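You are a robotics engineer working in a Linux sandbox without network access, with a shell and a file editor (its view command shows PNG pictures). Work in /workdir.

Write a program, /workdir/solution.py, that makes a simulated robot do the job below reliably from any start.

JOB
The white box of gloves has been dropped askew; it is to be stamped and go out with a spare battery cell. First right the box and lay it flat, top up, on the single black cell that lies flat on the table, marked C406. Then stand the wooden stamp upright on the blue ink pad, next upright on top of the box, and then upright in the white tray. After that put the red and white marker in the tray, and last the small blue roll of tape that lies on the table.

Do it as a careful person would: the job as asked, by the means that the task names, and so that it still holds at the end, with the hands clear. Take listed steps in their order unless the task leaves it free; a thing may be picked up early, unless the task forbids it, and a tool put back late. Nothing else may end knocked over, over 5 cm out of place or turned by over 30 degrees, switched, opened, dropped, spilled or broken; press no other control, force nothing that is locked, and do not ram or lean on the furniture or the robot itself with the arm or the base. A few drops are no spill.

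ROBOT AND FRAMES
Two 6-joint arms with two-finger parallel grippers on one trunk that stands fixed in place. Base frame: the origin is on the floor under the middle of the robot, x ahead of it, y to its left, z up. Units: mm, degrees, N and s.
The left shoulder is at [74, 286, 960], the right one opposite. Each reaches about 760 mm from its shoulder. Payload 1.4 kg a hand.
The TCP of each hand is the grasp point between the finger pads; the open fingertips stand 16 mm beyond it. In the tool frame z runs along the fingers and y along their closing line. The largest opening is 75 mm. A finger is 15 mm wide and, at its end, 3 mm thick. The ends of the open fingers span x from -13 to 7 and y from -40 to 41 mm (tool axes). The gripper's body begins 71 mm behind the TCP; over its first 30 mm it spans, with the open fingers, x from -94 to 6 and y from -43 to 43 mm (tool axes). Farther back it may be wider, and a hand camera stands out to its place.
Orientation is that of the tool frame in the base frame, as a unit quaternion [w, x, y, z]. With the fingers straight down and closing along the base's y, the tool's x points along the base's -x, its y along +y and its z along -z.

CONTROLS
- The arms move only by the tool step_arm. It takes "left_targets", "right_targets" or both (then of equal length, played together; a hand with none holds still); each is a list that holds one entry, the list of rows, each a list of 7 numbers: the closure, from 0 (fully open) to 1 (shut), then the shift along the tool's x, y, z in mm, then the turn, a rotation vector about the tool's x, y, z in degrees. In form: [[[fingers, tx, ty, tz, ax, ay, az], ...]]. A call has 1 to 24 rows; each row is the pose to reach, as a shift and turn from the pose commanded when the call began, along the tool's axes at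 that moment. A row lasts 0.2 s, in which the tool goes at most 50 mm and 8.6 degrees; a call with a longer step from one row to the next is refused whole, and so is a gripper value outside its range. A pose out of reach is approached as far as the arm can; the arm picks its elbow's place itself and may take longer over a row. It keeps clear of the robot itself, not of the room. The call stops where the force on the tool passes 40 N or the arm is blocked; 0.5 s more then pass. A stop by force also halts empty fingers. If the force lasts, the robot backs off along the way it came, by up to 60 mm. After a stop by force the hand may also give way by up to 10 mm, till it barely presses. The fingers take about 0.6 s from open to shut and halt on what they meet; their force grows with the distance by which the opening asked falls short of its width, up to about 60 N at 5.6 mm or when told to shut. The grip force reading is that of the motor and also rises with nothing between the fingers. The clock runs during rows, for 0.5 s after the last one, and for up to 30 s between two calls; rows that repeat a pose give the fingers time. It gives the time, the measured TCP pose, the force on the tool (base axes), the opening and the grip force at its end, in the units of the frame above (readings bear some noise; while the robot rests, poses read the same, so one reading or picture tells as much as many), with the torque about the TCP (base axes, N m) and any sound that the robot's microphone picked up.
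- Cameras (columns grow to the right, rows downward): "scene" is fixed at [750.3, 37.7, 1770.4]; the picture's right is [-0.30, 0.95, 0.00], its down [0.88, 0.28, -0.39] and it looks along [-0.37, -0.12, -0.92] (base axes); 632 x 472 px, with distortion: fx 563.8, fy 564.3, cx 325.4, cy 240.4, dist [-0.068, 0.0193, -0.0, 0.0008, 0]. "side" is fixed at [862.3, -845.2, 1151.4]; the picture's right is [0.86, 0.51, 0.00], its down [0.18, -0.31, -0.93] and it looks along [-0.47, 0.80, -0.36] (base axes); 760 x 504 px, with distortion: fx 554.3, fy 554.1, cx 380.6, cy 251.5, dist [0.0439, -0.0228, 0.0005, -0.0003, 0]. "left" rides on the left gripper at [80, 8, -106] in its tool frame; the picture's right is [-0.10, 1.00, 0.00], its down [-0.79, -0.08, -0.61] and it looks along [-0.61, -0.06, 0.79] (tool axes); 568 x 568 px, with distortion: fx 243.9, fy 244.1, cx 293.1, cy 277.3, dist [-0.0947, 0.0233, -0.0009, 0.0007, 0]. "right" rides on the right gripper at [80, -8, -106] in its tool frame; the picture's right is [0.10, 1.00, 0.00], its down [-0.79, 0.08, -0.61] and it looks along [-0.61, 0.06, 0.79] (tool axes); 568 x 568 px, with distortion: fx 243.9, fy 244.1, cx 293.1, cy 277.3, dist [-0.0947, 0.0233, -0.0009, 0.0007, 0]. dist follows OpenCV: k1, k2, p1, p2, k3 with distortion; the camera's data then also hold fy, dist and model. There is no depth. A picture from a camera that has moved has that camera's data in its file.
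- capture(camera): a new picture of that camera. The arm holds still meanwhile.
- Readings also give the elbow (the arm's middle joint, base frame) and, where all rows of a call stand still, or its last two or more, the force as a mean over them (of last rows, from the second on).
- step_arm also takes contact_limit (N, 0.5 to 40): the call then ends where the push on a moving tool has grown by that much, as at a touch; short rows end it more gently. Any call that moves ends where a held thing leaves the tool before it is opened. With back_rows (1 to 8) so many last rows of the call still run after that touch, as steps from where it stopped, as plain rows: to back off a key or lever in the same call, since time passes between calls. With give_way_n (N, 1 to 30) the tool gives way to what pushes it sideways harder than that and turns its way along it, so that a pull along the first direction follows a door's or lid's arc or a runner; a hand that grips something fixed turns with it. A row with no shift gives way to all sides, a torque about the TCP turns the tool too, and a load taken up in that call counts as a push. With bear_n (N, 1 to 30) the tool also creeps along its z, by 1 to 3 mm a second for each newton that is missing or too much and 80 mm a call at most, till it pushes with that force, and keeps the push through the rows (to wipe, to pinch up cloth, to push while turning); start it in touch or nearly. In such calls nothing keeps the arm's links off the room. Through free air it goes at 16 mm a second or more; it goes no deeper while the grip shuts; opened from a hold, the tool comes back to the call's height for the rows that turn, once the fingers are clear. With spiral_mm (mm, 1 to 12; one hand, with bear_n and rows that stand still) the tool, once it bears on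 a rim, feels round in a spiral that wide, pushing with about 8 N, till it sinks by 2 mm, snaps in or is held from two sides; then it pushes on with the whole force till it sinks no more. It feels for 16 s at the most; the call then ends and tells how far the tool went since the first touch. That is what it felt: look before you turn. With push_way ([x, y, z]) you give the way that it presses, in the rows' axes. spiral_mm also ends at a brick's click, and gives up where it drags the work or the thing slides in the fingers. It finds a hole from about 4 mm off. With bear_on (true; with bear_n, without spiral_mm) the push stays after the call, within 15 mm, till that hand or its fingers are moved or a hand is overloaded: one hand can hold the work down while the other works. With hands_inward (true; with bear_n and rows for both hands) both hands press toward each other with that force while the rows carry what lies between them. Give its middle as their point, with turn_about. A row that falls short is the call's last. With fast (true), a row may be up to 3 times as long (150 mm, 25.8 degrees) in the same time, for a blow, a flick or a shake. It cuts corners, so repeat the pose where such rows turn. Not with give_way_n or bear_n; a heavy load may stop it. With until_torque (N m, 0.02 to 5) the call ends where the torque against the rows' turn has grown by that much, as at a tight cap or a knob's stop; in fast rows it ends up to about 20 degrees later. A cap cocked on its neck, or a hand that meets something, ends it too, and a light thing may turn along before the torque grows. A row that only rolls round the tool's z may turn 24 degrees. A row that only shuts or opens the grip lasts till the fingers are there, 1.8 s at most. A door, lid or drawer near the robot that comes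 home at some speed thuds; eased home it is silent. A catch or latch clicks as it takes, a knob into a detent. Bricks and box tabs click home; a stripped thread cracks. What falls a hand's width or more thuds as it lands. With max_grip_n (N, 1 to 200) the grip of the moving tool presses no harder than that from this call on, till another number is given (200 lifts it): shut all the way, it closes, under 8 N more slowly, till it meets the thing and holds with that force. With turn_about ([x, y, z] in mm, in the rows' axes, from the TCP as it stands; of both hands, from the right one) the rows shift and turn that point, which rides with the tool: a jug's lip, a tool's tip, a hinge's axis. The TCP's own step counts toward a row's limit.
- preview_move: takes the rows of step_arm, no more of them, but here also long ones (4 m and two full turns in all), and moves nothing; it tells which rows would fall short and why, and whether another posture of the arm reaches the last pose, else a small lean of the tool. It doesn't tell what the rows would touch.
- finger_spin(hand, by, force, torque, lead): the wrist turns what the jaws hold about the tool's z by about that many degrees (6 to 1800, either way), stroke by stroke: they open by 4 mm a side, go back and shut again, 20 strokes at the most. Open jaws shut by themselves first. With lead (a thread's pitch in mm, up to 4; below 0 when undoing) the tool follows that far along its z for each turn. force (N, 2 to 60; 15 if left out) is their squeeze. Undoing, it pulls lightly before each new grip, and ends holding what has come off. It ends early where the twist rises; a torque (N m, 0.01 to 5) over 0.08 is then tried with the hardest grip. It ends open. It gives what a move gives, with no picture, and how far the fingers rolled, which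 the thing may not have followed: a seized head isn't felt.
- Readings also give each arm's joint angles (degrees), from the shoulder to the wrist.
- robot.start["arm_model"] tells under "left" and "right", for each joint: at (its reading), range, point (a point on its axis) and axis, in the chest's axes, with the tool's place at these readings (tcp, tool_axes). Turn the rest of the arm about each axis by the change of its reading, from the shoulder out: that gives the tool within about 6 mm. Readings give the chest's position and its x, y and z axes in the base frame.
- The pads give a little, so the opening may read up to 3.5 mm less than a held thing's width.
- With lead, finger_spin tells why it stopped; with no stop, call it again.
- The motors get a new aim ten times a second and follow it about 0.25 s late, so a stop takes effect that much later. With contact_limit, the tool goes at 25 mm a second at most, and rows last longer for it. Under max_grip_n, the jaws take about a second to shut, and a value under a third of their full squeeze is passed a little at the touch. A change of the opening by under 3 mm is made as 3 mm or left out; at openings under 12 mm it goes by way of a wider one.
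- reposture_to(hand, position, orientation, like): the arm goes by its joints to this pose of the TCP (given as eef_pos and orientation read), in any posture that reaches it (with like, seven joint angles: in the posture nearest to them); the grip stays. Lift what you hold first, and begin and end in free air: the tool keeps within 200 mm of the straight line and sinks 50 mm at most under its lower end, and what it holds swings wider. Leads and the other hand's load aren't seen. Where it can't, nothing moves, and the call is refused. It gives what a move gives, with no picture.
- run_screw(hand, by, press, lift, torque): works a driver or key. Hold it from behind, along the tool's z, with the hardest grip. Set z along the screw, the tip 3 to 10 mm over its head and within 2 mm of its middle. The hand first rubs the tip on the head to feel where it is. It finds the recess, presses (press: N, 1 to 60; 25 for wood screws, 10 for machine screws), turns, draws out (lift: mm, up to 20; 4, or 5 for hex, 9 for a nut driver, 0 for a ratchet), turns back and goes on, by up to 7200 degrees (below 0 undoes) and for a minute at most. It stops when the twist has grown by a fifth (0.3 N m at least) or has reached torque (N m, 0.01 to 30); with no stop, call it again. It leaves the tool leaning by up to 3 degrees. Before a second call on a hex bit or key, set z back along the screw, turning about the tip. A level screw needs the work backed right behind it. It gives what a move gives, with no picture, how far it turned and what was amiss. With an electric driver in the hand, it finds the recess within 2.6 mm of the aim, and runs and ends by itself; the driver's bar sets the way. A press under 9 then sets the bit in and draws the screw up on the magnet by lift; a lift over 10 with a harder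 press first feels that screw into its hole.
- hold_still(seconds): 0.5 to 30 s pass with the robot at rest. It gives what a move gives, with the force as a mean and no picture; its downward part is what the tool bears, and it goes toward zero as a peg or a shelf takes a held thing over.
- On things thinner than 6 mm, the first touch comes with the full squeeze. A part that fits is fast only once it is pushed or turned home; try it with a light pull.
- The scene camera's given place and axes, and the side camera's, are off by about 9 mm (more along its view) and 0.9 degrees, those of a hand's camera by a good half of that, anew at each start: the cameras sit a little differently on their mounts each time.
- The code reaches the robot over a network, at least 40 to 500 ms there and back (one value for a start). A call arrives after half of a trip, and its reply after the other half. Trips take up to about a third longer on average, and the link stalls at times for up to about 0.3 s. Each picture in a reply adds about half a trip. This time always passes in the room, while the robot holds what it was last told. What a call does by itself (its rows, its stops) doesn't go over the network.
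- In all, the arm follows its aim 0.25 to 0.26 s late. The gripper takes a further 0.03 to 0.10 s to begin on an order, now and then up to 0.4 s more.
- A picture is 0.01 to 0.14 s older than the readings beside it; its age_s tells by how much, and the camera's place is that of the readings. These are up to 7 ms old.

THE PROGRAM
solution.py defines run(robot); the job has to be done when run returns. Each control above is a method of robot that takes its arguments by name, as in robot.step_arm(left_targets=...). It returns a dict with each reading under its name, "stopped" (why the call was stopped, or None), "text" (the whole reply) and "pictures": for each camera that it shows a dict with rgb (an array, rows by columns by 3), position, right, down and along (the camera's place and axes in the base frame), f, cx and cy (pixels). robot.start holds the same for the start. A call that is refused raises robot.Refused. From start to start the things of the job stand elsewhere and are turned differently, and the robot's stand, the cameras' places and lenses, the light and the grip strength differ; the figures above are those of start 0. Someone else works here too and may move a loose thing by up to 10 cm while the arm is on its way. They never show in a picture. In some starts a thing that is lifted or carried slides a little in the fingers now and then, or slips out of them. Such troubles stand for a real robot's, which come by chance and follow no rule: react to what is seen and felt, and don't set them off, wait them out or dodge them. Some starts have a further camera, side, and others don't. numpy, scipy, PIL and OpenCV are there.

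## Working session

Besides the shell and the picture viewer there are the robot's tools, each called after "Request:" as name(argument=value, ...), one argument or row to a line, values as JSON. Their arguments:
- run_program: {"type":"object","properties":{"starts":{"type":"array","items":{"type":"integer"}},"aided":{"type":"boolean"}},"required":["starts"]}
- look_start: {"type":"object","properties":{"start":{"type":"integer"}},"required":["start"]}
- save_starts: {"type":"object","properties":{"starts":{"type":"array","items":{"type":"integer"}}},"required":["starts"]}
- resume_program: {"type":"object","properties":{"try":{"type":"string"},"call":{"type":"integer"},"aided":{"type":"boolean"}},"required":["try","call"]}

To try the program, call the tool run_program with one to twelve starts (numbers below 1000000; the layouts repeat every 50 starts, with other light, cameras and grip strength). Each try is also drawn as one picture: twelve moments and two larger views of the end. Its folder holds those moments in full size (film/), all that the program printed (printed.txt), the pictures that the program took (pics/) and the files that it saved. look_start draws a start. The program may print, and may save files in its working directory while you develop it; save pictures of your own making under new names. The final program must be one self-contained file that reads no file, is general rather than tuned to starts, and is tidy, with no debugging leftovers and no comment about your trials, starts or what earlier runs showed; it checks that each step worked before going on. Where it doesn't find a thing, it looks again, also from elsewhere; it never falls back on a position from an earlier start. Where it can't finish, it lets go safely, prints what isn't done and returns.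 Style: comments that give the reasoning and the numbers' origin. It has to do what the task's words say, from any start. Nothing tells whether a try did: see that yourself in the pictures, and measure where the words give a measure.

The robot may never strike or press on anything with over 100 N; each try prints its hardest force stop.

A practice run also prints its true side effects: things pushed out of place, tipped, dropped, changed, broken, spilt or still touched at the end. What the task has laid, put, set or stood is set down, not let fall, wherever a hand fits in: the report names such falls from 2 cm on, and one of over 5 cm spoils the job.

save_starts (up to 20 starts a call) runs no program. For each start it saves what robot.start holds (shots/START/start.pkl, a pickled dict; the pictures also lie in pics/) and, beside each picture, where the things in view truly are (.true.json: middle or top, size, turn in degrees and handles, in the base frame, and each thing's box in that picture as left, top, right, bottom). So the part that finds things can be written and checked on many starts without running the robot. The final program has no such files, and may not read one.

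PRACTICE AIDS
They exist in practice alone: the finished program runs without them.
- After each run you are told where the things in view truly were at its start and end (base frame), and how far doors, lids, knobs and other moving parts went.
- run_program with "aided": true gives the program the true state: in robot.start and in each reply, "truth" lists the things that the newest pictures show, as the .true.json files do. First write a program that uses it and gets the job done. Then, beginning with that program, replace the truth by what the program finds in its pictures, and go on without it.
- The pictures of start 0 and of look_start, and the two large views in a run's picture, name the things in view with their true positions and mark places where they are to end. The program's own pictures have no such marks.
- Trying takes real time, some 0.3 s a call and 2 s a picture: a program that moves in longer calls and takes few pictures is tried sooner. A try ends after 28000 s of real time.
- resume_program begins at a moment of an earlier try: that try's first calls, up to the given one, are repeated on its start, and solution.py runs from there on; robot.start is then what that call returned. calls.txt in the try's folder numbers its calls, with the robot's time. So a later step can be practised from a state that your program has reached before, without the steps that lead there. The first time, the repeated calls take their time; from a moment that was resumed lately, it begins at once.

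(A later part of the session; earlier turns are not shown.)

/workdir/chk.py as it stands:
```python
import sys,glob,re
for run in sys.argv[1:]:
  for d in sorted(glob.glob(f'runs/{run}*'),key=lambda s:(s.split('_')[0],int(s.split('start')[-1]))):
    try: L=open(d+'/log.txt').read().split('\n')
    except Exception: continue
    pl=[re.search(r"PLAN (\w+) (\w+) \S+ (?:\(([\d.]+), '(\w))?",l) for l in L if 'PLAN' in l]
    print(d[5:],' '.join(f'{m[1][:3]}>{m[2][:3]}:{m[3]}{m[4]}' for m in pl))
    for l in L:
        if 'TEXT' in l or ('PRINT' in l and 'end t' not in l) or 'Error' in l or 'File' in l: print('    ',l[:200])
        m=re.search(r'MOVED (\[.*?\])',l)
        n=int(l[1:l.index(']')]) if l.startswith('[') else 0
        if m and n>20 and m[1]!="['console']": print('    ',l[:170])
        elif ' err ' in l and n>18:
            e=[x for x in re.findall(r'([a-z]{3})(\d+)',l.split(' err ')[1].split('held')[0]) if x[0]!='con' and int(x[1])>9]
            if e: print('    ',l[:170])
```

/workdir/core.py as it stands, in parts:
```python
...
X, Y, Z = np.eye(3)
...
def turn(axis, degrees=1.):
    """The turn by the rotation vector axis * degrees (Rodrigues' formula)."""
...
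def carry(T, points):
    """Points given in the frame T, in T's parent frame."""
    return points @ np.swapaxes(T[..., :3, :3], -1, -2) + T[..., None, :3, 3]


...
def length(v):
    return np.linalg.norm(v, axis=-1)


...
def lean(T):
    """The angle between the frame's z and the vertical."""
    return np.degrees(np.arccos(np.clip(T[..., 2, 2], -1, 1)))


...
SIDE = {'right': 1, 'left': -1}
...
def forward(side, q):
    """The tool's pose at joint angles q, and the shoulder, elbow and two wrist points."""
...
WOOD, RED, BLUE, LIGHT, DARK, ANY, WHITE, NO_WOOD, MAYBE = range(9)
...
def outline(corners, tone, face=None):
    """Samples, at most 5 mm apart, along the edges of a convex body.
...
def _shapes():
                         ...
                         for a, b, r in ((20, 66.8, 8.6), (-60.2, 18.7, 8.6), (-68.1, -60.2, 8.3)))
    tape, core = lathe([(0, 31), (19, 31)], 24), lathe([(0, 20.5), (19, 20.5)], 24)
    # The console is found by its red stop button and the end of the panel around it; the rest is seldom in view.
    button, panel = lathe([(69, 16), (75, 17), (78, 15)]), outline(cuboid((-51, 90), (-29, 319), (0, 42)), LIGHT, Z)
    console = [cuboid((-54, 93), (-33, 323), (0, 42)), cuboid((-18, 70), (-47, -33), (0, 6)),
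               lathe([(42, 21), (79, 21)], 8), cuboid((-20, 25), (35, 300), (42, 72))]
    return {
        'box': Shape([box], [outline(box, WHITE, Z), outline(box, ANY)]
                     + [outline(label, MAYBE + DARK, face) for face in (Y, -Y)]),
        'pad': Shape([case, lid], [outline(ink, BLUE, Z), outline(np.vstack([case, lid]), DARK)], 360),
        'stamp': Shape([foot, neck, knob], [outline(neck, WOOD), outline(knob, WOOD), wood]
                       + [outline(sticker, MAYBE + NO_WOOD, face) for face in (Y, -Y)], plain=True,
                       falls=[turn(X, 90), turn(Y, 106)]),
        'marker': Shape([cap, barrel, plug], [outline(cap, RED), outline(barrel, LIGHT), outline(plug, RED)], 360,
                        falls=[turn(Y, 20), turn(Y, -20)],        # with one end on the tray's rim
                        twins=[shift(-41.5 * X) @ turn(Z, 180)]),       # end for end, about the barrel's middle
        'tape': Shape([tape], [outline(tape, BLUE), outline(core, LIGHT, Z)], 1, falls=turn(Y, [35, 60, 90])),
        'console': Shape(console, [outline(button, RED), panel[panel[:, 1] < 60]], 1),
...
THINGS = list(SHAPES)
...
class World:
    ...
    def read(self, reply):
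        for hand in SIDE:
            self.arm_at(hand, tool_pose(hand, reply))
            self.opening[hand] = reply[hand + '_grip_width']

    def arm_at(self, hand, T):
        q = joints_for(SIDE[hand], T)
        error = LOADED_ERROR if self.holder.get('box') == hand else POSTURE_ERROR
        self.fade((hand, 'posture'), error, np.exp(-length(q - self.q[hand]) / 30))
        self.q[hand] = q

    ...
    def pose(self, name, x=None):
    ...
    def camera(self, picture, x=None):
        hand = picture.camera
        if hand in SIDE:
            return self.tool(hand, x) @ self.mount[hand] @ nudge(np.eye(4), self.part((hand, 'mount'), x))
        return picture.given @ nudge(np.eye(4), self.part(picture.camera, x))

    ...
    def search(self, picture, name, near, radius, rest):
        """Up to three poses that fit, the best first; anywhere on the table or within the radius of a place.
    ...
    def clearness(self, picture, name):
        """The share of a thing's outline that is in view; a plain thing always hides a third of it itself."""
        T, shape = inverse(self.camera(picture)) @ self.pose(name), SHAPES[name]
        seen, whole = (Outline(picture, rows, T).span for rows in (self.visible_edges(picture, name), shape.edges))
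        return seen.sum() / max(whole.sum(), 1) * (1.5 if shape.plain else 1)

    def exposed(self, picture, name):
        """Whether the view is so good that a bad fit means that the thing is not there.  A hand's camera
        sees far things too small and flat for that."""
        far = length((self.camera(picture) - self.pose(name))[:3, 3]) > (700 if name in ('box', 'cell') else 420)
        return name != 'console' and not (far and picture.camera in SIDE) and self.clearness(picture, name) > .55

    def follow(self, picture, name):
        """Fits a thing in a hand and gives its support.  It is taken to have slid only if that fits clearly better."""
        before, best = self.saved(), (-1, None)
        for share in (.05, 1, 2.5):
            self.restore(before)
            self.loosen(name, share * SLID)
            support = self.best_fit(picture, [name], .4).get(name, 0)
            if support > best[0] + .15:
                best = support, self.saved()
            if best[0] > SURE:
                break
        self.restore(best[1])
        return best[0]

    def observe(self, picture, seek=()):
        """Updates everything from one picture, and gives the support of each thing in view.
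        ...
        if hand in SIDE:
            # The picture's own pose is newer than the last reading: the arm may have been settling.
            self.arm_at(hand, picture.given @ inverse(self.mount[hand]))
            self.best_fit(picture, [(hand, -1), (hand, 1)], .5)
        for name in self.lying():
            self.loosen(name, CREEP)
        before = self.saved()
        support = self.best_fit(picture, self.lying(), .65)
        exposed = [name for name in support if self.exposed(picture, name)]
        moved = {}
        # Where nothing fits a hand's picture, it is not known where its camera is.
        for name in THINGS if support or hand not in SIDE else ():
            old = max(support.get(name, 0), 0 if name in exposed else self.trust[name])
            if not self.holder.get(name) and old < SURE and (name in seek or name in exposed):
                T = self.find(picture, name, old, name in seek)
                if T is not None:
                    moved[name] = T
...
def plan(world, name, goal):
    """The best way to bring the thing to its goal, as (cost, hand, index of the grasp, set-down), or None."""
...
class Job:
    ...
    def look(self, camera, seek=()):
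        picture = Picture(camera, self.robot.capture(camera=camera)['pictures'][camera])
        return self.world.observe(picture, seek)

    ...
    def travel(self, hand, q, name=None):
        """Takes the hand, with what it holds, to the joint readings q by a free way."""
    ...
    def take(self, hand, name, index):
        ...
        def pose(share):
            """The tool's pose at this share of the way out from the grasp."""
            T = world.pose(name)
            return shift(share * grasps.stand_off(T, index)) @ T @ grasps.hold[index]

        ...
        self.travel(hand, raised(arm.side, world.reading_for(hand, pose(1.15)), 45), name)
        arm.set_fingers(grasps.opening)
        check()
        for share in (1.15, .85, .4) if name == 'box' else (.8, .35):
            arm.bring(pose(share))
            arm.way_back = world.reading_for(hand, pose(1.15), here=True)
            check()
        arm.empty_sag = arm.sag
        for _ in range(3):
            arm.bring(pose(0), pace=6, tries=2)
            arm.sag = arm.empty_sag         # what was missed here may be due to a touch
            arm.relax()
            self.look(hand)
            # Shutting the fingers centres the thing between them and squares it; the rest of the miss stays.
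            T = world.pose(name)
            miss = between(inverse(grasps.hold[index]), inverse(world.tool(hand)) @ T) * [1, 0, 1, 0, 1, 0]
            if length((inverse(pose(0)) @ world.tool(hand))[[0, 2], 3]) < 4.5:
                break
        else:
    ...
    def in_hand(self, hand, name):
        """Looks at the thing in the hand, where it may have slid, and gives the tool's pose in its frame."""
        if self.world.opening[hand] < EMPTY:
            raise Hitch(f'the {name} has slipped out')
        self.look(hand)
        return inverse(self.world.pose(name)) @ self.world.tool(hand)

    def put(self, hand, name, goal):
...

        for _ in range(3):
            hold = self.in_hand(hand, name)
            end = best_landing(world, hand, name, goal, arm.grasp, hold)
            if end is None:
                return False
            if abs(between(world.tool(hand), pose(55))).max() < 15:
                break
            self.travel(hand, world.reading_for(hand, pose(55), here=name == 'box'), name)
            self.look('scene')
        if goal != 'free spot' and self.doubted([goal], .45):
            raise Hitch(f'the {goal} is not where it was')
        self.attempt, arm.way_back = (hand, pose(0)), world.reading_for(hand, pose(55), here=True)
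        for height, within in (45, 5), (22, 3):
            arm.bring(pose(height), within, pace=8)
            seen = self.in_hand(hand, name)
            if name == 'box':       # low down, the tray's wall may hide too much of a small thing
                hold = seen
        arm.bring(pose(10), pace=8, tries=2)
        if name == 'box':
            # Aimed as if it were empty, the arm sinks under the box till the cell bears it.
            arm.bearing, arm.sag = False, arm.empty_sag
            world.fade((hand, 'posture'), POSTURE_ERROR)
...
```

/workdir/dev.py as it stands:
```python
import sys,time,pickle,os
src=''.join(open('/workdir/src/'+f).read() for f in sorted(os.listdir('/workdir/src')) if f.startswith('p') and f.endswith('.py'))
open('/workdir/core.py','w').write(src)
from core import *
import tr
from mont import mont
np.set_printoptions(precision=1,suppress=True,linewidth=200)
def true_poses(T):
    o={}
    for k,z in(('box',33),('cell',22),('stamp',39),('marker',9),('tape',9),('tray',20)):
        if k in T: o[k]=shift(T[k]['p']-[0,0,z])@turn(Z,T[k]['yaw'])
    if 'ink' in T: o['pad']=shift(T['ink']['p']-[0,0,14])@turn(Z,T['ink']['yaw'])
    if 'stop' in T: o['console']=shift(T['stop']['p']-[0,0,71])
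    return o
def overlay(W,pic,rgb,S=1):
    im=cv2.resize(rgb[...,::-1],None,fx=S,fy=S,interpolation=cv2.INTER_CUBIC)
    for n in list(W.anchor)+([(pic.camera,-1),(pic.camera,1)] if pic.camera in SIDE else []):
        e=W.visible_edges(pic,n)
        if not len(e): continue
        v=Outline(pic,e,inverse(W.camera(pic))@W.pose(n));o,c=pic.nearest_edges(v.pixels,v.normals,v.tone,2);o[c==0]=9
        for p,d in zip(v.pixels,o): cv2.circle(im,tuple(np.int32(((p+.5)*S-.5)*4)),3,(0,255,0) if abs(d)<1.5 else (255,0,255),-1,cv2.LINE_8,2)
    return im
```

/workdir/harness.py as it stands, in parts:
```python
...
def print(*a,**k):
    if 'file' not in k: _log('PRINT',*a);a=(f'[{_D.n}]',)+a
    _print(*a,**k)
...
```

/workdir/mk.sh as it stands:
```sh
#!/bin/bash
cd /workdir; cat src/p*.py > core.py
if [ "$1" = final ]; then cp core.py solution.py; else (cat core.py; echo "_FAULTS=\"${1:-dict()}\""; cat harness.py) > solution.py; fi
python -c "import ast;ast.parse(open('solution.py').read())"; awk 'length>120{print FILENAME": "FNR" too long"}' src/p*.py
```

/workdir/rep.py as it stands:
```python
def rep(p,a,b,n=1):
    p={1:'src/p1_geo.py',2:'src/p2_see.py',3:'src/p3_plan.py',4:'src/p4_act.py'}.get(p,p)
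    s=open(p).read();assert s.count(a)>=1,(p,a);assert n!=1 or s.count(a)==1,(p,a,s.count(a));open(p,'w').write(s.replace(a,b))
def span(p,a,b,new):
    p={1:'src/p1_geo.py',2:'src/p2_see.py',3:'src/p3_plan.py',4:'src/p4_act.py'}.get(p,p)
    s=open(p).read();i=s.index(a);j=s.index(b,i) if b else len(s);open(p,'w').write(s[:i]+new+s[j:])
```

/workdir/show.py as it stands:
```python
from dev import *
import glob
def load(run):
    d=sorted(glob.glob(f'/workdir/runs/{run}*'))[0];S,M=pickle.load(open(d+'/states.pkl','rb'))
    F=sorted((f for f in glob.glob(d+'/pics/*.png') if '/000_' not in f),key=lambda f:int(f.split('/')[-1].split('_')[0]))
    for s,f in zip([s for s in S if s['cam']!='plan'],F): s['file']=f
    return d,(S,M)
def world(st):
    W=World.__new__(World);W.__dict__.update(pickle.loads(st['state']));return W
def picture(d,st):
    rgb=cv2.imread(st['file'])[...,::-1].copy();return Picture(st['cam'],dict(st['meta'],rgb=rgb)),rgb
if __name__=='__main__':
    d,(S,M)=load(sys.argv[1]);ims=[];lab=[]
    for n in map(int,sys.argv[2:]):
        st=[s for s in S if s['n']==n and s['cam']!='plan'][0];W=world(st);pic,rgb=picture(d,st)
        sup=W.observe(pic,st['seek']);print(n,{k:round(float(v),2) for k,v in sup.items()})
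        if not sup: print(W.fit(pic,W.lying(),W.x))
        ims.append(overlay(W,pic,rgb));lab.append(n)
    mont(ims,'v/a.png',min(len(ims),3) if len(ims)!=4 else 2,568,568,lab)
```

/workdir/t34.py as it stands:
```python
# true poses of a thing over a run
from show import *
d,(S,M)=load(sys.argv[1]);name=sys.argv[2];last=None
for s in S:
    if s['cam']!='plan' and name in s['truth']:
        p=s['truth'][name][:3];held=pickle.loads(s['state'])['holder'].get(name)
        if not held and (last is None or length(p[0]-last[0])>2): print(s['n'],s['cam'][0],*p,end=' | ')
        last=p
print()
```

```bash
cd /workdir && python chk.py 032 | cut -c1-180 | head -90
```

```text
032_start1201 box>cel:4.6r box>cel:NoneNone box>cel:NoneNone box>cel:NoneNone box>cel:NoneNone box>cel:NoneNone box>cel:NoneNone box>cel:NoneNone
     [38] PRINT SHIFT cell [-28.5 -70.8   0.    0.    0.    7.3]
     [41] look scene 0.6s pad100 sta100 mar100 tap100 cel23 tra100 con54 box88  d 0.0 0.0 err cel75 held box (array([ 599., -356.,  856.]), -122.0, 1) est tilt 1 w 66.0
     [42] look right 1.7s box91  d 0.6 0.1 err cel75 held box (array([ 599., -356.,  856.]), -122.0, 1) est tilt 1 w 66.0
     [44] look right 1.7s box91  d 0.1 0.2 err cel75 held box (array([ 598., -356.,  841.]), -122.0, 1) est tilt 0 w 66.0
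     [46] look right 1.9s box88  d 0.7 0.1 err cel75 held box (array([ 598., -359.,  818.]), -122.0, 1) est tilt 0 w 66.0
     [50] look right 2.3s box89  d 0.3 0.0 err box4 cel74 held box (array([ 596., -357.,  797.]), -122.0, 0) est tilt 1 w 66.0
     [53] look right 2.2s   d 0.5 0.1 err box34 cel75
     [53] PRINT Trying again: the box is not where it was.
     [57] look scene 2.9s box65 pad100 sta100 mar100 tap100 cel20 tra100 con54 MOVED ['box'] d 0.0 0.0 err box10 cel74
     [59] look right 1.5s box65 pad99 sta100 mar95 cel36 tra98 MOVED ['box'] d 1.5 0.6 err box65 cel75
     [61] look right 0.4s mar86 tap89 tra97 con85  d 0.9 0.2 err box65 cel75
     [63] look right 1.3s box36 pad97 sta100 mar89 cel71 tra100 MOVED ['cell'] d 3.0 0.5 err box65
     [66] look left 1.9s box29 pad100 sta100 mar86 tap100 cel96 tra100 con48  d 2.4 0.5 err box65 con12
     [68] look left 2.2s box31 pad90 sta100 mar88 cel96 tra99  d 2.2 0.2 err box64 con12
     [70] look left 1.8s box24 tap100 cel93 tra98 con74  d 1.3 0.3 err box64 con9
     [72] PRINT Trying again: the box is nowhere to be seen.
     [74] look scene 1.8s box29 pad100 sta100 mar100 tap100 cel80 tra100 con54  d 0.0 0.0 err box64
     [76] look right 1.9s box60 pad98 sta94 mar91 cel70 tra95 con85  d 1.1 0.4 err box65
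     [78] look right 1.8s pad98 sta100 mar89 tap87 cel69 tra98 con90  d 0.4 0.6 err box65
     [80] look right 4.4s box31 cel85  d 2.2 0.4 err box65
     [84] look left 2.7s box27 pad92 sta100 mar86 tap100 cel90 tra100 con70  d 1.6 0.2 err box65 con8
     [86] look left 2.5s box81 pad92 sta100 mar88 tap100 cel97 tra98 con100 MOVED ['box'] d 0.9 0.2 err box78 con7
     [88] look left 1.1s box44 pad84 cel88 tra99  d 1.5 0.2 err box76
     [93] look right 2.7s box60 pad100 cel68 tra98 con78 MOVED ['box'] d 1.3 0.4 err box62
     [95] look right 1.2s mar81 tap100 cel93 tra98 con85  d 0.9 0.5 err box61
     [97] look right 1.8s box27 pad93 mar89 cel90 tra99 con92  d 0.8 0.3 err box61
     [101] look left 2.2s box68 mar75 tap100 cel98 tra99 con49 MOVED ['box'] d 2.4 0.4 err box75 con8
     [103] look left 0.9s box66 pad93 sta100 mar90 tap100 cel94 tra98  d 1.9 0.2 err box75 con8
     [105] look left 0.7s box57 pad94 sta100 mar88 tap94 cel94 tra99  d 1.4 0.3 err box75
     [107] PRINT Trying again: no grasp of the box leads to the cell.
     [109] look scene 1.0s box17 pad100 sta100 mar100 tap100 cel82 tra100 con95  d 0.0 0.0 err box75
     [111] look right 2.4s box60 pad98 cel91 tra97 MOVED ['box'] d 2.1 0.7 err box69
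     [113] look right 2.3s box21 pad99 sta99 mar89 tap80 cel74 tra95 con88  d 0.9 0.5 err box69
     [115] look right 1.8s box23 tap100 cel89 tra98 con81  d 1.3 0.3 err box69
     [119] look left 1.6s box21 pad100 sta98 mar87 tap100 cel97 tra100 con74  d 0.7 0.5 err box68 con8
     [121] look left 1.5s box44 pad89 sta100 mar89 tap99 cel96 tra98 con85  d 1.1 0.1 err box69 con7
     [123] look left 1.6s box21 pad100 mar88 tap100 cel86 tra99 con77  d 1.5 0.1 err box68 con7
     [126] look right 2.7s box54 pad98 sta100 mar90 tap87 cel78 tra92 con75  d 3.0 0.3 err box69
     [128] look right 1.6s sta100 mar84 tap91 tra98 con78  d 1.5 0.1 err box69
     [130] look right 2.6s box17 pad100 cel91 tra99 con95  d 2.8 0.4 err box69
     [134] look left 2.0s box21 pad92 sta100 mar88 tap100 cel98 tra99 con59  d 0.5 0.3 err box69 con8
     [136] look left 2.4s box70 pad94 sta100 mar81 cel91 tra99 MOVED ['box'] d 1.3 0.5 err box52
     [138] look left 0.6s box52 pad96 tap100 cel89 tra98 con77  d 0.7 0.3 err box52 con8
     [140] PRINT Trying again: no grasp of the box leads to the cell.
     [142] look scene 1.2s box60 pad100 sta100 mar100 tap100 cel80 tra100 con91 MOVED ['box'] d 0.0 0.0 err box47
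     [144] look right 3.1s box64 pad100 sta100 mar89 tap100 cel68 tra98 con87 MOVED ['box'] d 0.6 0.1 err box60
     [146] look right 1.8s box27 pad97 sta99 mar83 tap81 cel74 tra95 con82  d 2.1 0.4 err box60
     [148] look right 2.6s box35 pad100 sta100 mar89 tap98 cel85 tra99  d 1.0 0.2 err box60
     [152] look left 2.7s box21 pad99 sta100 mar86 tap100 cel93 tra100 con77  d 1.1 0.4 err box60 con8
     [154] look left 2.4s box29 pad95 sta100 mar90 cel95 tra99  d 0.8 0.3 err box60 con8
     [156] look left 1.4s tra99 con72  d 3.2 0.8 err box60 con6
     [160] look right 2.3s box68 pad95 sta100 mar89 tap89 cel71 tra96 con77  d 0.7 0.4 err box61
     [162] look right 1.7s pad98 sta99 mar90 tap85 cel74 tra97 con73  d 1.5 0.2 err box61
     [164] look right 3.1s box56 pad99 sta94 mar89 tap96 cel72 tra97 con76 MOVED ['box'] d 0.6 0.2 err box84
     [168] look left 2.1s box44 pad95 sta100 mar82 tap100 cel94 tra99 con97  d 2.0 0.4 err box84 con4
     [170] look left 2.0s box27 pad93 sta100 mar81 cel97 tra98  d 0.4 0.1 err box84 con4
     [172] look left 1.1s tap100 tra82 con96  d 1.9 0.5 err box83
     [173] PRINT Trying again: no grasp of the box leads to the cell.
     [175] look scene 2.2s box59 pad100 sta99 mar100 tap100 cel80 tra100 con76 MOVED ['box'] d 0.0 0.0 err box47
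     [177] look right 2.8s box24 pad100 sta100 mar88 tap85 cel68 tra89 con53  d 1.6 0.4 err box47
     [179] look right 1.8s mar86 tap100 tra98 con94  d 1.5 0.4 err box47
     [181] look right 2.0s box29 pad97 sta99 mar88 tap99 cel84 tra99 con95  d 2.0 0.4 err box47
     [184] look left 2.5s box28 pad99 sta97 mar88 tap100 cel88 tra99 con96  d 1.7 0.2 err box47
     [186] look left 1.7s box75 pad93 sta100 mar88 cel97 tra98 MOVED ['box'] d 0.7 0.4 err box76
     [188] look left 1.0s box35 tap97 cel95 tra98 con96  d 2.6 0.5 err box76
     [192] look right 2.7s box33 pad99 sta100 mar91 tap91 cel70 tra94 con85  d 0.8 0.4 err box76
     [194] look right 1.6s pad98 sta100 mar90 tap88 cel70 tra98 con74  d 0.6 0.4 err box76
     [196] look right 2.3s box58 pad81 sta100 mar85 cel80 tra99 MOVED ['box'] d 1.1 0.1 err box65
     [199] look left 2.2s box84 mar81 tap100 cel96 tra99 con98 MOVED ['box'] d 1.4 0.4 err box77
     [201] look left 1.1s box45 pad94 sta100 cel87 tra97  d 0.6 0.6 err box77
     [203] look left 0.9s box44 sta99 mar89 tap100 cel93 tra99 con98  d 1.8 0.6 err box76
     [204] PRINT Trying again: no grasp of the box leads to the cell.
     [206] look scene 1.7s box18 pad100 sta100 mar100 tap100 cel82 tra100 con100  d 0.0 0.0 err box76
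     [208] look right 2.3s box21 pad98 sta100 mar87 tap90 cel70 tra95 con96  d 1.9 0.5 err box76
     [210] look right 1.8s sta100 mar90 tap96 tra98 con78  d 1.8 0.4 err box76
     [212] look right 1.6s box62 pad99 cel79 tra98 MOVED ['box'] d 2.1 0.5 err box53
     [216] look left 2.5s box61 pad91 sta99 mar87 tap100 cel80 tra100 con98  d 1.2 0.2 err box53
     [218] look left 1.8s box25 pad98 cel88 tra97 con100  d 1.9 0.4 err box53
     [220] look left 1.4s mar83 tap100 cel93 tra98 con97  d 0.8 0.1 err box53
     [223] look right 1.6s box60 pad99 sta100 cel69 tra99 MOVED ['box'] d 0.8 0.5 err box26
     [225] look right 1.4s box40 pad100 sta100 mar81 tap84 cel70 tra96 con52  d 1.2 0.3 err box26
     [227] look right 2.1s box37 pad100 mar84 cel94 tra99  d 0.7 0.3 err box26
     [231] look left 2.5s box29 pad92 sta96 mar86 tap100 cel94 tra100 con98  d 1.1 0.3 err box27
     [233] look left 1.3s box64 pad94 sta99 cel96 tra99 MOVED ['box'] d 1.0 0.4 err box79
     [235] look left 2.0s box21 mar91 tap100 cel91 tra99 con98  d 0.6 0.1 err box79
     [236] PRINT Trying again: no grasp of the box leads to the cell.
     [238] look scene 2.5s box56 pad100 sta99 mar100 tap100 cel80 tra100 con100 MOVED ['box'] d 0.0 0.0 err box48
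     [240] look right 1.9s box32 pad97 sta100 mar90 tap88 cel67 tra93 con70  d 0.7 0.3 err box48
     [242] look right 1.4s sta100 mar89 tap89 tra98 con66  d 1.2 0.3 err box48
```

```bash
cd /workdir && export OMP_NUM_THREADS=1 OPENBLAS_NUM_THREADS=1 && cat > t39.py <<'E'
import glob,re,sys,collections
R=collections.defaultdict(list)
for d in sorted(sum([glob.glob(f'runs/{a}*') for a in sys.argv[1:]],[])):
    L=open(d+'/log.txt').read().split('\n');goal=None
    L=[l for l in L if 'look' in l or 'PLAN' in l or 'SHIFT' in l]
    for i,l in enumerate(L):
        m=re.search(r'PLAN (\w+) (\w+) \S+ \(',l)
        if m: goal=m[2][:3];name=m[1];first=True;prev=None
        elif goal and goal!='fre' and 'look scene' in l and first and re.search(name[:3]+r'\d+( MOVED \S+)? +d ',l) and 'look scene' not in L[i-1] and 'PLAN' not in L[i-1]:
            g=lambda s:int((re.search(goal+r'(\d+)',s.split(' d ')[0]) or [0,-1])[1])
            R[name[:3]+'>'+goal].append((g(l),g(L[i+1]),d[5:].replace('_start',':')));first=False
for k,v in R.items():
    print(k,len(v),'scene<70:',sum(a<70 for a,b,_ in v),'both<70:',[x for x in v if max(x[:2])<70])
E
python t39.py 026 027 028 030 031; python t39.py 032; grep -h -A3 SHIFT runs/032_start1209/log.txt runs/032_start1212/log.txt runs/032_start1215/log.txt| grep -E 'SHIFT|look' | cut -c1-130; python t34.py 032_start1201 box; python t34.py 032_start1203 box
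```

```text
box>cel 42 scene<70: 3 both<70: []
sta>pad 42 scene<70: 0 both<70: []
sta>box 42 scene<70: 0 both<70: []
sta>tra 42 scene<70: 0 both<70: []
mar>tra 42 scene<70: 0 both<70: []
tap>tra 42 scene<70: 0 both<70: []
box>cel 5 scene<70: 5 both<70: [(23, -1, '032:1201'), (35, -1, '032:1203'), (19, -1, '032:1209'), (13, 37, '032:1215')]
sta>pad 3 scene<70: 3 both<70: []
sta>box 3 scene<70: 0 both<70: []
sta>tra 3 scene<70: 0 both<70: []
mar>tra 3 scene<70: 0 both<70: []
tap>tra 3 scene<70: 0 both<70: []
[40] PRINT SHIFT cell [-53.2  55.   -0.   -0.   -0.   -4.5]
[42] look scene 0.6s pad99 sta100 mar100 tap100 con99 cel19 tra100 box97  d 0.0 0.0 err box7 pad5 mar4 cel75 held box (array([ 606
[43] look right 2.6s box95  d 1.1 0.1 err box14 pad6 sta4 mar5 cel75 held box (array([ 606., -199.,  849.]), -112.0, 4) est tilt 7
[45] look scene 0.7s pad99 sta100 mar100 tap100 con99 cel21 tra100 box95  d 0.0 0.0 err box7 pad5 cel76 held box (array([ 600., -2
[59] PRINT SHIFT stamp [-85.3  -1.7  -0.   -0.1   0.1 -16.3]
[64] look right 0.9s box95 pad70 sta99 mar94 cel91 tra95 MOVED ['stamp'] d 2.7 0.7 err box5 pad5 mar5 tap4 con5 cel7
[87] PRINT SHIFT pad [-10.3  54.8   0.    0.    0.  -12. ]
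[89] look scene 1.3s box86 pad1 mar100 tap100 con98 cel90 tra100 sta0  d 0.0 0.0 err box5 pad51 sta6 mar4 cel5 held stamp (array([
[90] look right 3.7s pad85 mar100 cel61 tra94 sta94 MOVED ['pad'] d 2.8 0.2 err mar6 tap6 cel4 held stamp (array([ 390., -217.,  8
[92] look scene 1.3s box86 pad99 mar100 tap100 con98 cel89 tra100 sta0  d 0.0 0.0 err sta4 mar6 tap7 tra4 held stamp (array([ 396.
[151] PRINT SHIFT tray [-53.7 -62.4   0.    0.    0.  -12.9]
[154] look scene 2.2s box85 pad99 mar100 tap100 con98 cel93 tra99 sta0 MOVED ['tray'] d 0.0 0.0 err box4 pad4 mar6 tap6 con6 cel4 
[155] look right 0.8s box97 cel94 tra98 sta89  d 2.3 0.8 err box4 pad4 mar6 tap6 con6 cel4 held stamp (array([477., -30., 815.]), 
[157] look scene 1.0s box86 pad99 mar100 tap100 con98 cel92 tra99 sta0  d 0.0 0.0 err box4 pad4 mar6 tap5 con6 cel4 held stamp (ar
[206] PRINT SHIFT tape [-42.1 -49.2   0.   -0.1  -0.   19.6]
[209] look left 2.7s box99 sta97 mar69 tap95 con88 cel95 tra99 MOVED ['tape'] d 1.7 0.6 err box5 pad5 tap4 con5 cel5
[40] PRINT SHIFT cell [-87.8  11.9   0.    0.1   0.   16. ]
[44] look scene 1.0s pad100 sta99 mar94 tap87 con86 cel18 tra100 box96  d 0.0 0.0 err box4 pad4 tap7 cel90 held box (array([ 629.,
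[45] look right 4.3s con48 cel88 tra94 box87 MOVED ['cell'] d 4.5 0.4 err box8 pad5 tap6 cel5 held box (array([ 629., -199.,  855.
[47] look scene 0.8s pad100 sta100 mar94 tap87 con83 cel72 tra100 box96  d 0.0 0.0 err box8 pad5 tap6 cel4 held box (array([ 719.,
[59] PRINT SHIFT stamp [-36.2 -92.5  -0.    0.   -0.  -11.4]
[65] look right 1.2s pad97 sta100 mar72 tra100 MOVED ['stamp'] d 2.1 0.4 err box10 pad5 sta4 tap6 cel4
[83] PRINT SHIFT pad [ 66.3 -33.3   0.   -0.1  -0.  -11.4]
[85] look scene 1.5s box100 pad0 mar95 tap88 con86 cel91 tra100 sta0  d 0.0 0.0 err box5 pad67 sta7 tap7 held stamp (array([ 474.,
[86] look right 2.3s box99 pad99 cel78 sta99 MOVED ['pad'] d 3.0 0.7 err box5 pad4 sta4 tap8 cel5 tra5 held stamp (array([ 474., -
[88] look scene 1.1s box100 pad100 mar95 tap87 con85 cel93 tra100 sta0  d 0.0 0.0 err box5 pad4 sta4 tap8 cel6 tra5 held stamp (ar
[148] PRINT SHIFT tray [-10.6  57.    0.   -0.   -0.   14.2]
[151] look scene 2.9s box100 pad100 tap88 con84 cel93 tra99 sta0 MOVED ['tray'] d 0.0 0.0 err box6 pad8 sta4 tap5 con5 cel6 tra4 h
[152] look right 0.8s mar75 tap71 con70 tra77 sta89  d 2.3 0.4 err box6 pad8 tap6 con5 cel6 held stamp (array([592., 137., 820.]),
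[154] look scene 0.8s box100 pad100 tap87 con83 cel93 tra100 sta0  d 0.0 0.0 err box7 pad8 tap5 con5 cel6 held stamp (array([587.,
[200] PRINT SHIFT tape [-23.4  72.4   0.    0.    0.  -22.1]
[203] look left 2.2s tap98 con79 MOVED ['tape'] d 3.6 0.4 err box6 pad8 tap4 con4 cel6
[38] PRINT SHIFT cell [-10.9  70.2   0.   -0.   -0.   -4.3]
[40] look scene 0.8s pad100 mar100 tap100 con100 cel13 tra100 sta84 box99 MOVED ['marker'] d 0.0 0.0 err cel71 held box (array([ 6
[41] look right 2.1s pad82 mar80 tap51 cel37 tra78 box77  d 5.1 2.4 err box5 cel71 held box (array([ 646., -184.,  860.]), -107.0,
[125] PRINT SHIFT stamp [ 62.6 -25.1   0.   -0.   -0.   21.7]
[129] look scene 2.0s box100 pad100 mar100 tap100 con100 cel94 tra100 sta85 MOVED ['stamp'] d 0.0 0.0 err cel4
[144] PRINT SHIFT pad [-66.5   0.3   0.   -0.   -0.1 -18.1]
[146] look scene 0.9s box100 pad17 mar100 tap100 con100 cel93 tra100 sta0  d 0.0 0.0 err pad64 cel5 sta4 held stamp (array([ 344.,
[147] look right 3.5s box97 pad85 mar76 cel91 tra93 sta98 MOVED ['pad'] d 2.1 0.6 err cel5 held stamp (array([ 344., -215.,  831.]
[149] look scene 0.8s box100 pad100 mar100 tap100 con100 cel90 tra100 sta0  d 0.0 0.0 err cel5 held stamp (array([ 404., -214.,  8
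[209] PRINT SHIFT tray [-22.2  65.2   0.   -0.   -0.    4.7]
[211] look scene 2.6s box99 pad100 mar79 tap100 con100 cel93 tra100 sta0 MOVED ['tray'] d 0.0 0.0 err cel4 sta5 held stamp (array(
[212] look right 0.8s mar53 con71 tra88 sta90  d 4.5 0.8 err cel4 held stamp (array([519., 101., 813.]), -24.0, 1) est tilt 1 w 29
[214] look scene 0.8s box98 pad100 mar100 tap100 con100 cel92 tra100 sta0  d 0.0 0.0 err cel4 held stamp (array([539.,  38., 817.]
[263] PRINT SHIFT tape [23.2 38.9  0.   0.   0.  15.7]
[267] look left 2.0s tap100 con88 MOVED ['tape'] d 1.9 0.6 err pad4 tap4 con5 cel4
4 s [507.  81. 793.] -83.0 0 | 53 r [ 612. -388.  788.] -129.0 20 | 
4 s [569.  81. 793.] -83.0 0 | 51 r [ 643. -372.  790.] -119.0 20 | 
```

```bash
cd /workdir && export OMP_NUM_THREADS=1 OPENBLAS_NUM_THREADS=1 && python t34.py 032_start1215 marker; python - <<'E'
from rep import *
rep(4,"""        for _ in range(3):
            hold = self.in_hand(hand, name)
""","""        start = world.q[hand]
        for approach in range(4):
            hold = self.in_hand(hand, name)
""")
rep(4,"""here=name == 'box'), name)
            self.look('scene')
""","""here=name == 'box'), name)
            # Someone may have moved the goal meanwhile.  If the load hides it, the hand goes back to clear the view.
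            unseen = all(self.look(camera).get(goal, 0) < .7 for camera in ('scene', hand))
            if unseen and approach == 0 and goal != 'free spot':
                self.travel(hand, start, name)
                self.look('scene')
""")
rep(1,"""                     + [outline(label, MAYBE + DARK, face) for face in (Y, -Y)]),
""","""                     + [outline(label, MAYBE + DARK, face) for face in (Y, -Y)],
                     falls=turn([Y, Y, X + Y, X - Y, X, X], [14, 21, 15, 15, 24, 36])),     # off the cell or the tray
""")
E
cat > t40.py <<'E'
from show import *
for run,n in (('032_start1201',57),('032_start1203',None)):
    d,(S,M)=load(run)
    L=[s for s in S if s['cam']!='plan'];i=[k for k,s in enumerate(L) if s['cam']=='scene' and s['n']>52][0]
    W=world(L[i])
    for s in L[i:i+7]:
        V=world(s);W.opening=V.opening
        for h in SIDE: W.arm_at(h,forward(SIDE[h],V.q[h])[0])
        pic,rgb=picture(d,s);t=time.process_time();sup=W.observe(pic,[k for k in THINGS if W.trust[k]<.65])
        print(s['n'],s['cam'],{k:round(float(v),2) for k,v in sup.items() if k in('box','cell')},carry(W.pose('box'),33*Z[None])[0],round(float(lean(W.pose('box')))),s['truth'].get('box'),W.pose('cell')[:2,3],'%.1fs'%(time.process_time()-t))
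    o=plan(W,'box','cell');print(o and o[:3])
E
python t40.py
```

```text
4 s [384.  82. 729.] 54.0 0 | 
57 scene {'box': 0.97, 'cell': 0.2} [ 609.2 -389.9  801. ] 20 (array([ 612., -388.,  788.]), -129.0, 20, 33) [ 599.  -362.7] 10.8s
59 right {'box': 1.0, 'cell': 0.36} [ 607.7 -394.5  791.6] 20 (array([ 612., -388.,  788.]), -129.0, 20, 33) [ 599.1 -362.2] 0.6s
61 right {} [ 607.7 -394.5  791.6] 20 (array([ 612., -388.,  788.]), -129.0, 20, 33) [ 599.1 -362.2] 0.4s
63 right {'box': 0.98, 'cell': 0.31} [ 607.5 -394.8  791.4] 20 (array([ 612., -388.,  788.]), -129.0, 20, 33) [ 599.1 -362.3] 0.6s
66 left {'box': 0.81, 'cell': 0.33} [ 607.3 -394.8  790.9] 20 (array([ 612., -388.,  788.]), -129.0, 20, 33) [ 598.9 -362.2] 0.6s
68 left {'box': 1.0, 'cell': 0.34} [ 607.1 -394.7  790.8] 20 (array([ 612., -388.,  788.]), -129.0, 20, 33) [ 598.8 -362.1] 0.6s
70 left {} [ 607.1 -394.8  790.8] 20 (array([ 612., -388.,  788.]), -129.0, 20, 33) [ 598.9 -362.2] 0.4s
(np.float64(3.15954825959261), 'right', np.int64(10707))
55 scene {'box': 0.97, 'cell': 0.18} [ 631.4 -377.2  792.8] 20 (array([ 643., -372.,  790.]), -119.0, 20, 33) [ 651.2 -349.8] 4.4s
57 right {'box': 1.0, 'cell': 0.51} [ 631.6 -378.   790. ] 20 (array([ 643., -372.,  790.]), -119.0, 20, 33) [ 651.5 -349.5] 0.5s
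59 right {} [ 631.6 -378.2  789.9] 20 (array([ 643., -372.,  790.]), -119.0, 20, 33) [ 651.5 -349.5] 0.5s
61 right {'box': 0.97, 'cell': 0.39} [ 631.7 -378.2  790.4] 20 (array([ 643., -372.,  790.]), -119.0, 20, 33) [ 651.7 -349.7] 0.7s
65 left {'box': 0.88, 'cell': 0.34} [ 631.7 -378.2  790.4] 20 (array([ 643., -372.,  790.]), -119.0, 20, 33) [ 651.8 -349.7] 0.6s
67 left {'box': 0.94, 'cell': 0.91} [ 631.8 -378.2  790.5] 20 (array([ 643., -372.,  790.]), -119.0, 20, 33) [ 673.9 -268.2] 1.0s
69 left {'box': 0.98, 'cell': 0.84} [ 631.6 -378.2  790.7] 20 (array([ 643., -372.,  790.]), -119.0, 20, 33) [ 674.1 -268.4] 0.6s
(np.float64(3.283749066729798), 'right', np.int64(3691))
```

```bash
cd /workdir && export OMP_NUM_THREADS=1 OPENBLAS_NUM_THREADS=1 && cat > t41.py <<'E'
# low supports of lying things in scene pictures, with their clearness
from show import *
n=0
for d in sorted(sum([glob.glob(f'runs/{a}*') for a in sys.argv[1:]],[])):
    d,(S,M)=load(d[5:]);o=[]
    for s in S:
        if s['cam']!='scene' or s['n']<20 or s['n']>(56 if '032' in d else 999): continue
        W=world(s);n+=1
        for k,v in s['sup'].items():
            if k in W.anchor and not W.holder[k] and v<.55 and k!='console':
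                pic,_=picture(d,s);o.append(f"{s['n']}{k} {v:.2f} c{W.clearness(pic,k):.2f}")
    if o: print(d[-14:],' | '.join(o),flush=True)
print(n)
E
python t41.py 026 027 028 030 031 032 | cut -c1-220
```

```text
ns/026_start31 104cell 0.48 c0.35 | 107cell 0.50 c0.33 | 110cell 0.51 c0.32 | 138cell 0.46 c0.31 | 171cell 0.44 c0.35 | 202cell 0.45 c0.33 | 218cell 0.46 c0.36
s/030_start412 103cell 0.47 c0.26
/032_start1201 41cell 0.23 c0.51
/032_start1203 39cell 0.35 c0.53 | 55cell 0.18 c0.26
/032_start1209 42cell 0.19 c0.42 | 45cell 0.21 c0.45
/032_start1212 44cell 0.18 c0.30
/032_start1215 40cell 0.13 c0.36
365
```

```bash
cd /workdir && export OMP_NUM_THREADS=1 OPENBLAS_NUM_THREADS=1 && python - <<'E'
from rep import *
span(2,"    def exposed(self, picture, name):","    def follow(",'''    def exposed(self, picture, name, support):
        """Whether the view is so good that a bad fit means that the thing is not there.  A hand's camera
        sees far things too small and flat for that; from the scene camera even a glimpse fits by 0.4 or more."""
        far = length((self.camera(picture) - self.pose(name))[:3, 3]) > (700 if name in ('box', 'cell') else 420)
        if name == 'console' or far and picture.camera in SIDE:
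            return False
        return self.clearness(picture, name) > (.25 if picture.camera == 'scene' and support < .4 else .55)

''')
rep(2,"exposed = [name for name in support if self.exposed(picture, name)]","exposed = [name for name in support if self.exposed(picture, name, support[name])]")
E
python t40.py | cut -c1-150; ./mk.sh "dict(goal_cell=1)"
```

```text
57 scene {'box': 0.97, 'cell': 0.84} [ 609.3 -389.8  801.2] 20 (array([ 612., -388.,  788.]), -129.0, 20, 33) [ 627.5 -290.9] 11.3s
59 right {'box': 1.0, 'cell': 0.74} [ 607.8 -394.5  791.5] 20 (array([ 612., -388.,  788.]), -129.0, 20, 33) [ 627.9 -290.6] 0.5s
61 right {'cell': 0.82} [ 607.7 -394.5  791.4] 20 (array([ 612., -388.,  788.]), -129.0, 20, 33) [ 627.8 -290.3] 0.4s
63 right {'box': 0.98, 'cell': 0.76} [ 607.6 -394.8  791.2] 20 (array([ 612., -388.,  788.]), -129.0, 20, 33) [ 628.2 -290.6] 0.5s
66 left {'box': 0.81, 'cell': 0.95} [ 607.4 -394.9  791.1] 19 (array([ 612., -388.,  788.]), -129.0, 20, 33) [ 627.8 -290.6] 0.5s
68 left {'box': 1.0, 'cell': 0.96} [ 607.3 -394.8  791.2] 19 (array([ 612., -388.,  788.]), -129.0, 20, 33) [ 627.5 -290.6] 0.5s
70 left {'cell': 0.85} [ 607.2 -394.9  791.2] 19 (array([ 612., -388.,  788.]), -129.0, 20, 33) [ 627.3 -290.9] 0.4s
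(np.float64(3.2383518844260526), 'right', np.int64(10971))
55 scene {'box': 0.97, 'cell': 0.67} [ 631.5 -377.1  792.8] 20 (array([ 643., -372.,  790.]), -119.0, 20, 33) [ 678.5 -262.8] 4.6s
57 right {'box': 1.0, 'cell': 0.71} [ 632.  -377.6  791.4] 20 (array([ 643., -372.,  790.]), -119.0, 20, 33) [ 678.6 -262.9] 0.5s
59 right {'cell': 0.99} [ 632.2 -377.5  791.6] 20 (array([ 643., -372.,  790.]), -119.0, 20, 33) [ 678.4 -264.7] 0.4s
61 right {'box': 0.97, 'cell': 0.8} [ 632.4 -377.3  791.6] 20 (array([ 643., -372.,  790.]), -119.0, 20, 33) [ 678.2 -265.2] 0.5s
65 left {'box': 0.88, 'cell': 0.95} [ 632.4 -377.3  791.6] 20 (array([ 643., -372.,  790.]), -119.0, 20, 33) [ 678.  -265.3] 0.5s
67 left {'box': 0.94, 'cell': 0.83} [ 632.6 -377.3  791.4] 20 (array([ 643., -372.,  790.]), -119.0, 20, 33) [ 677.5 -265.6] 0.6s
69 left {'box': 0.98, 'cell': 0.8} [ 632.5 -377.2  791.4] 20 (array([ 643., -372.,  790.]), -119.0, 20, 33) [ 677.3 -266. ] 0.6s
(np.float64(3.3610336843360855), 'right', np.int64(3691))
```

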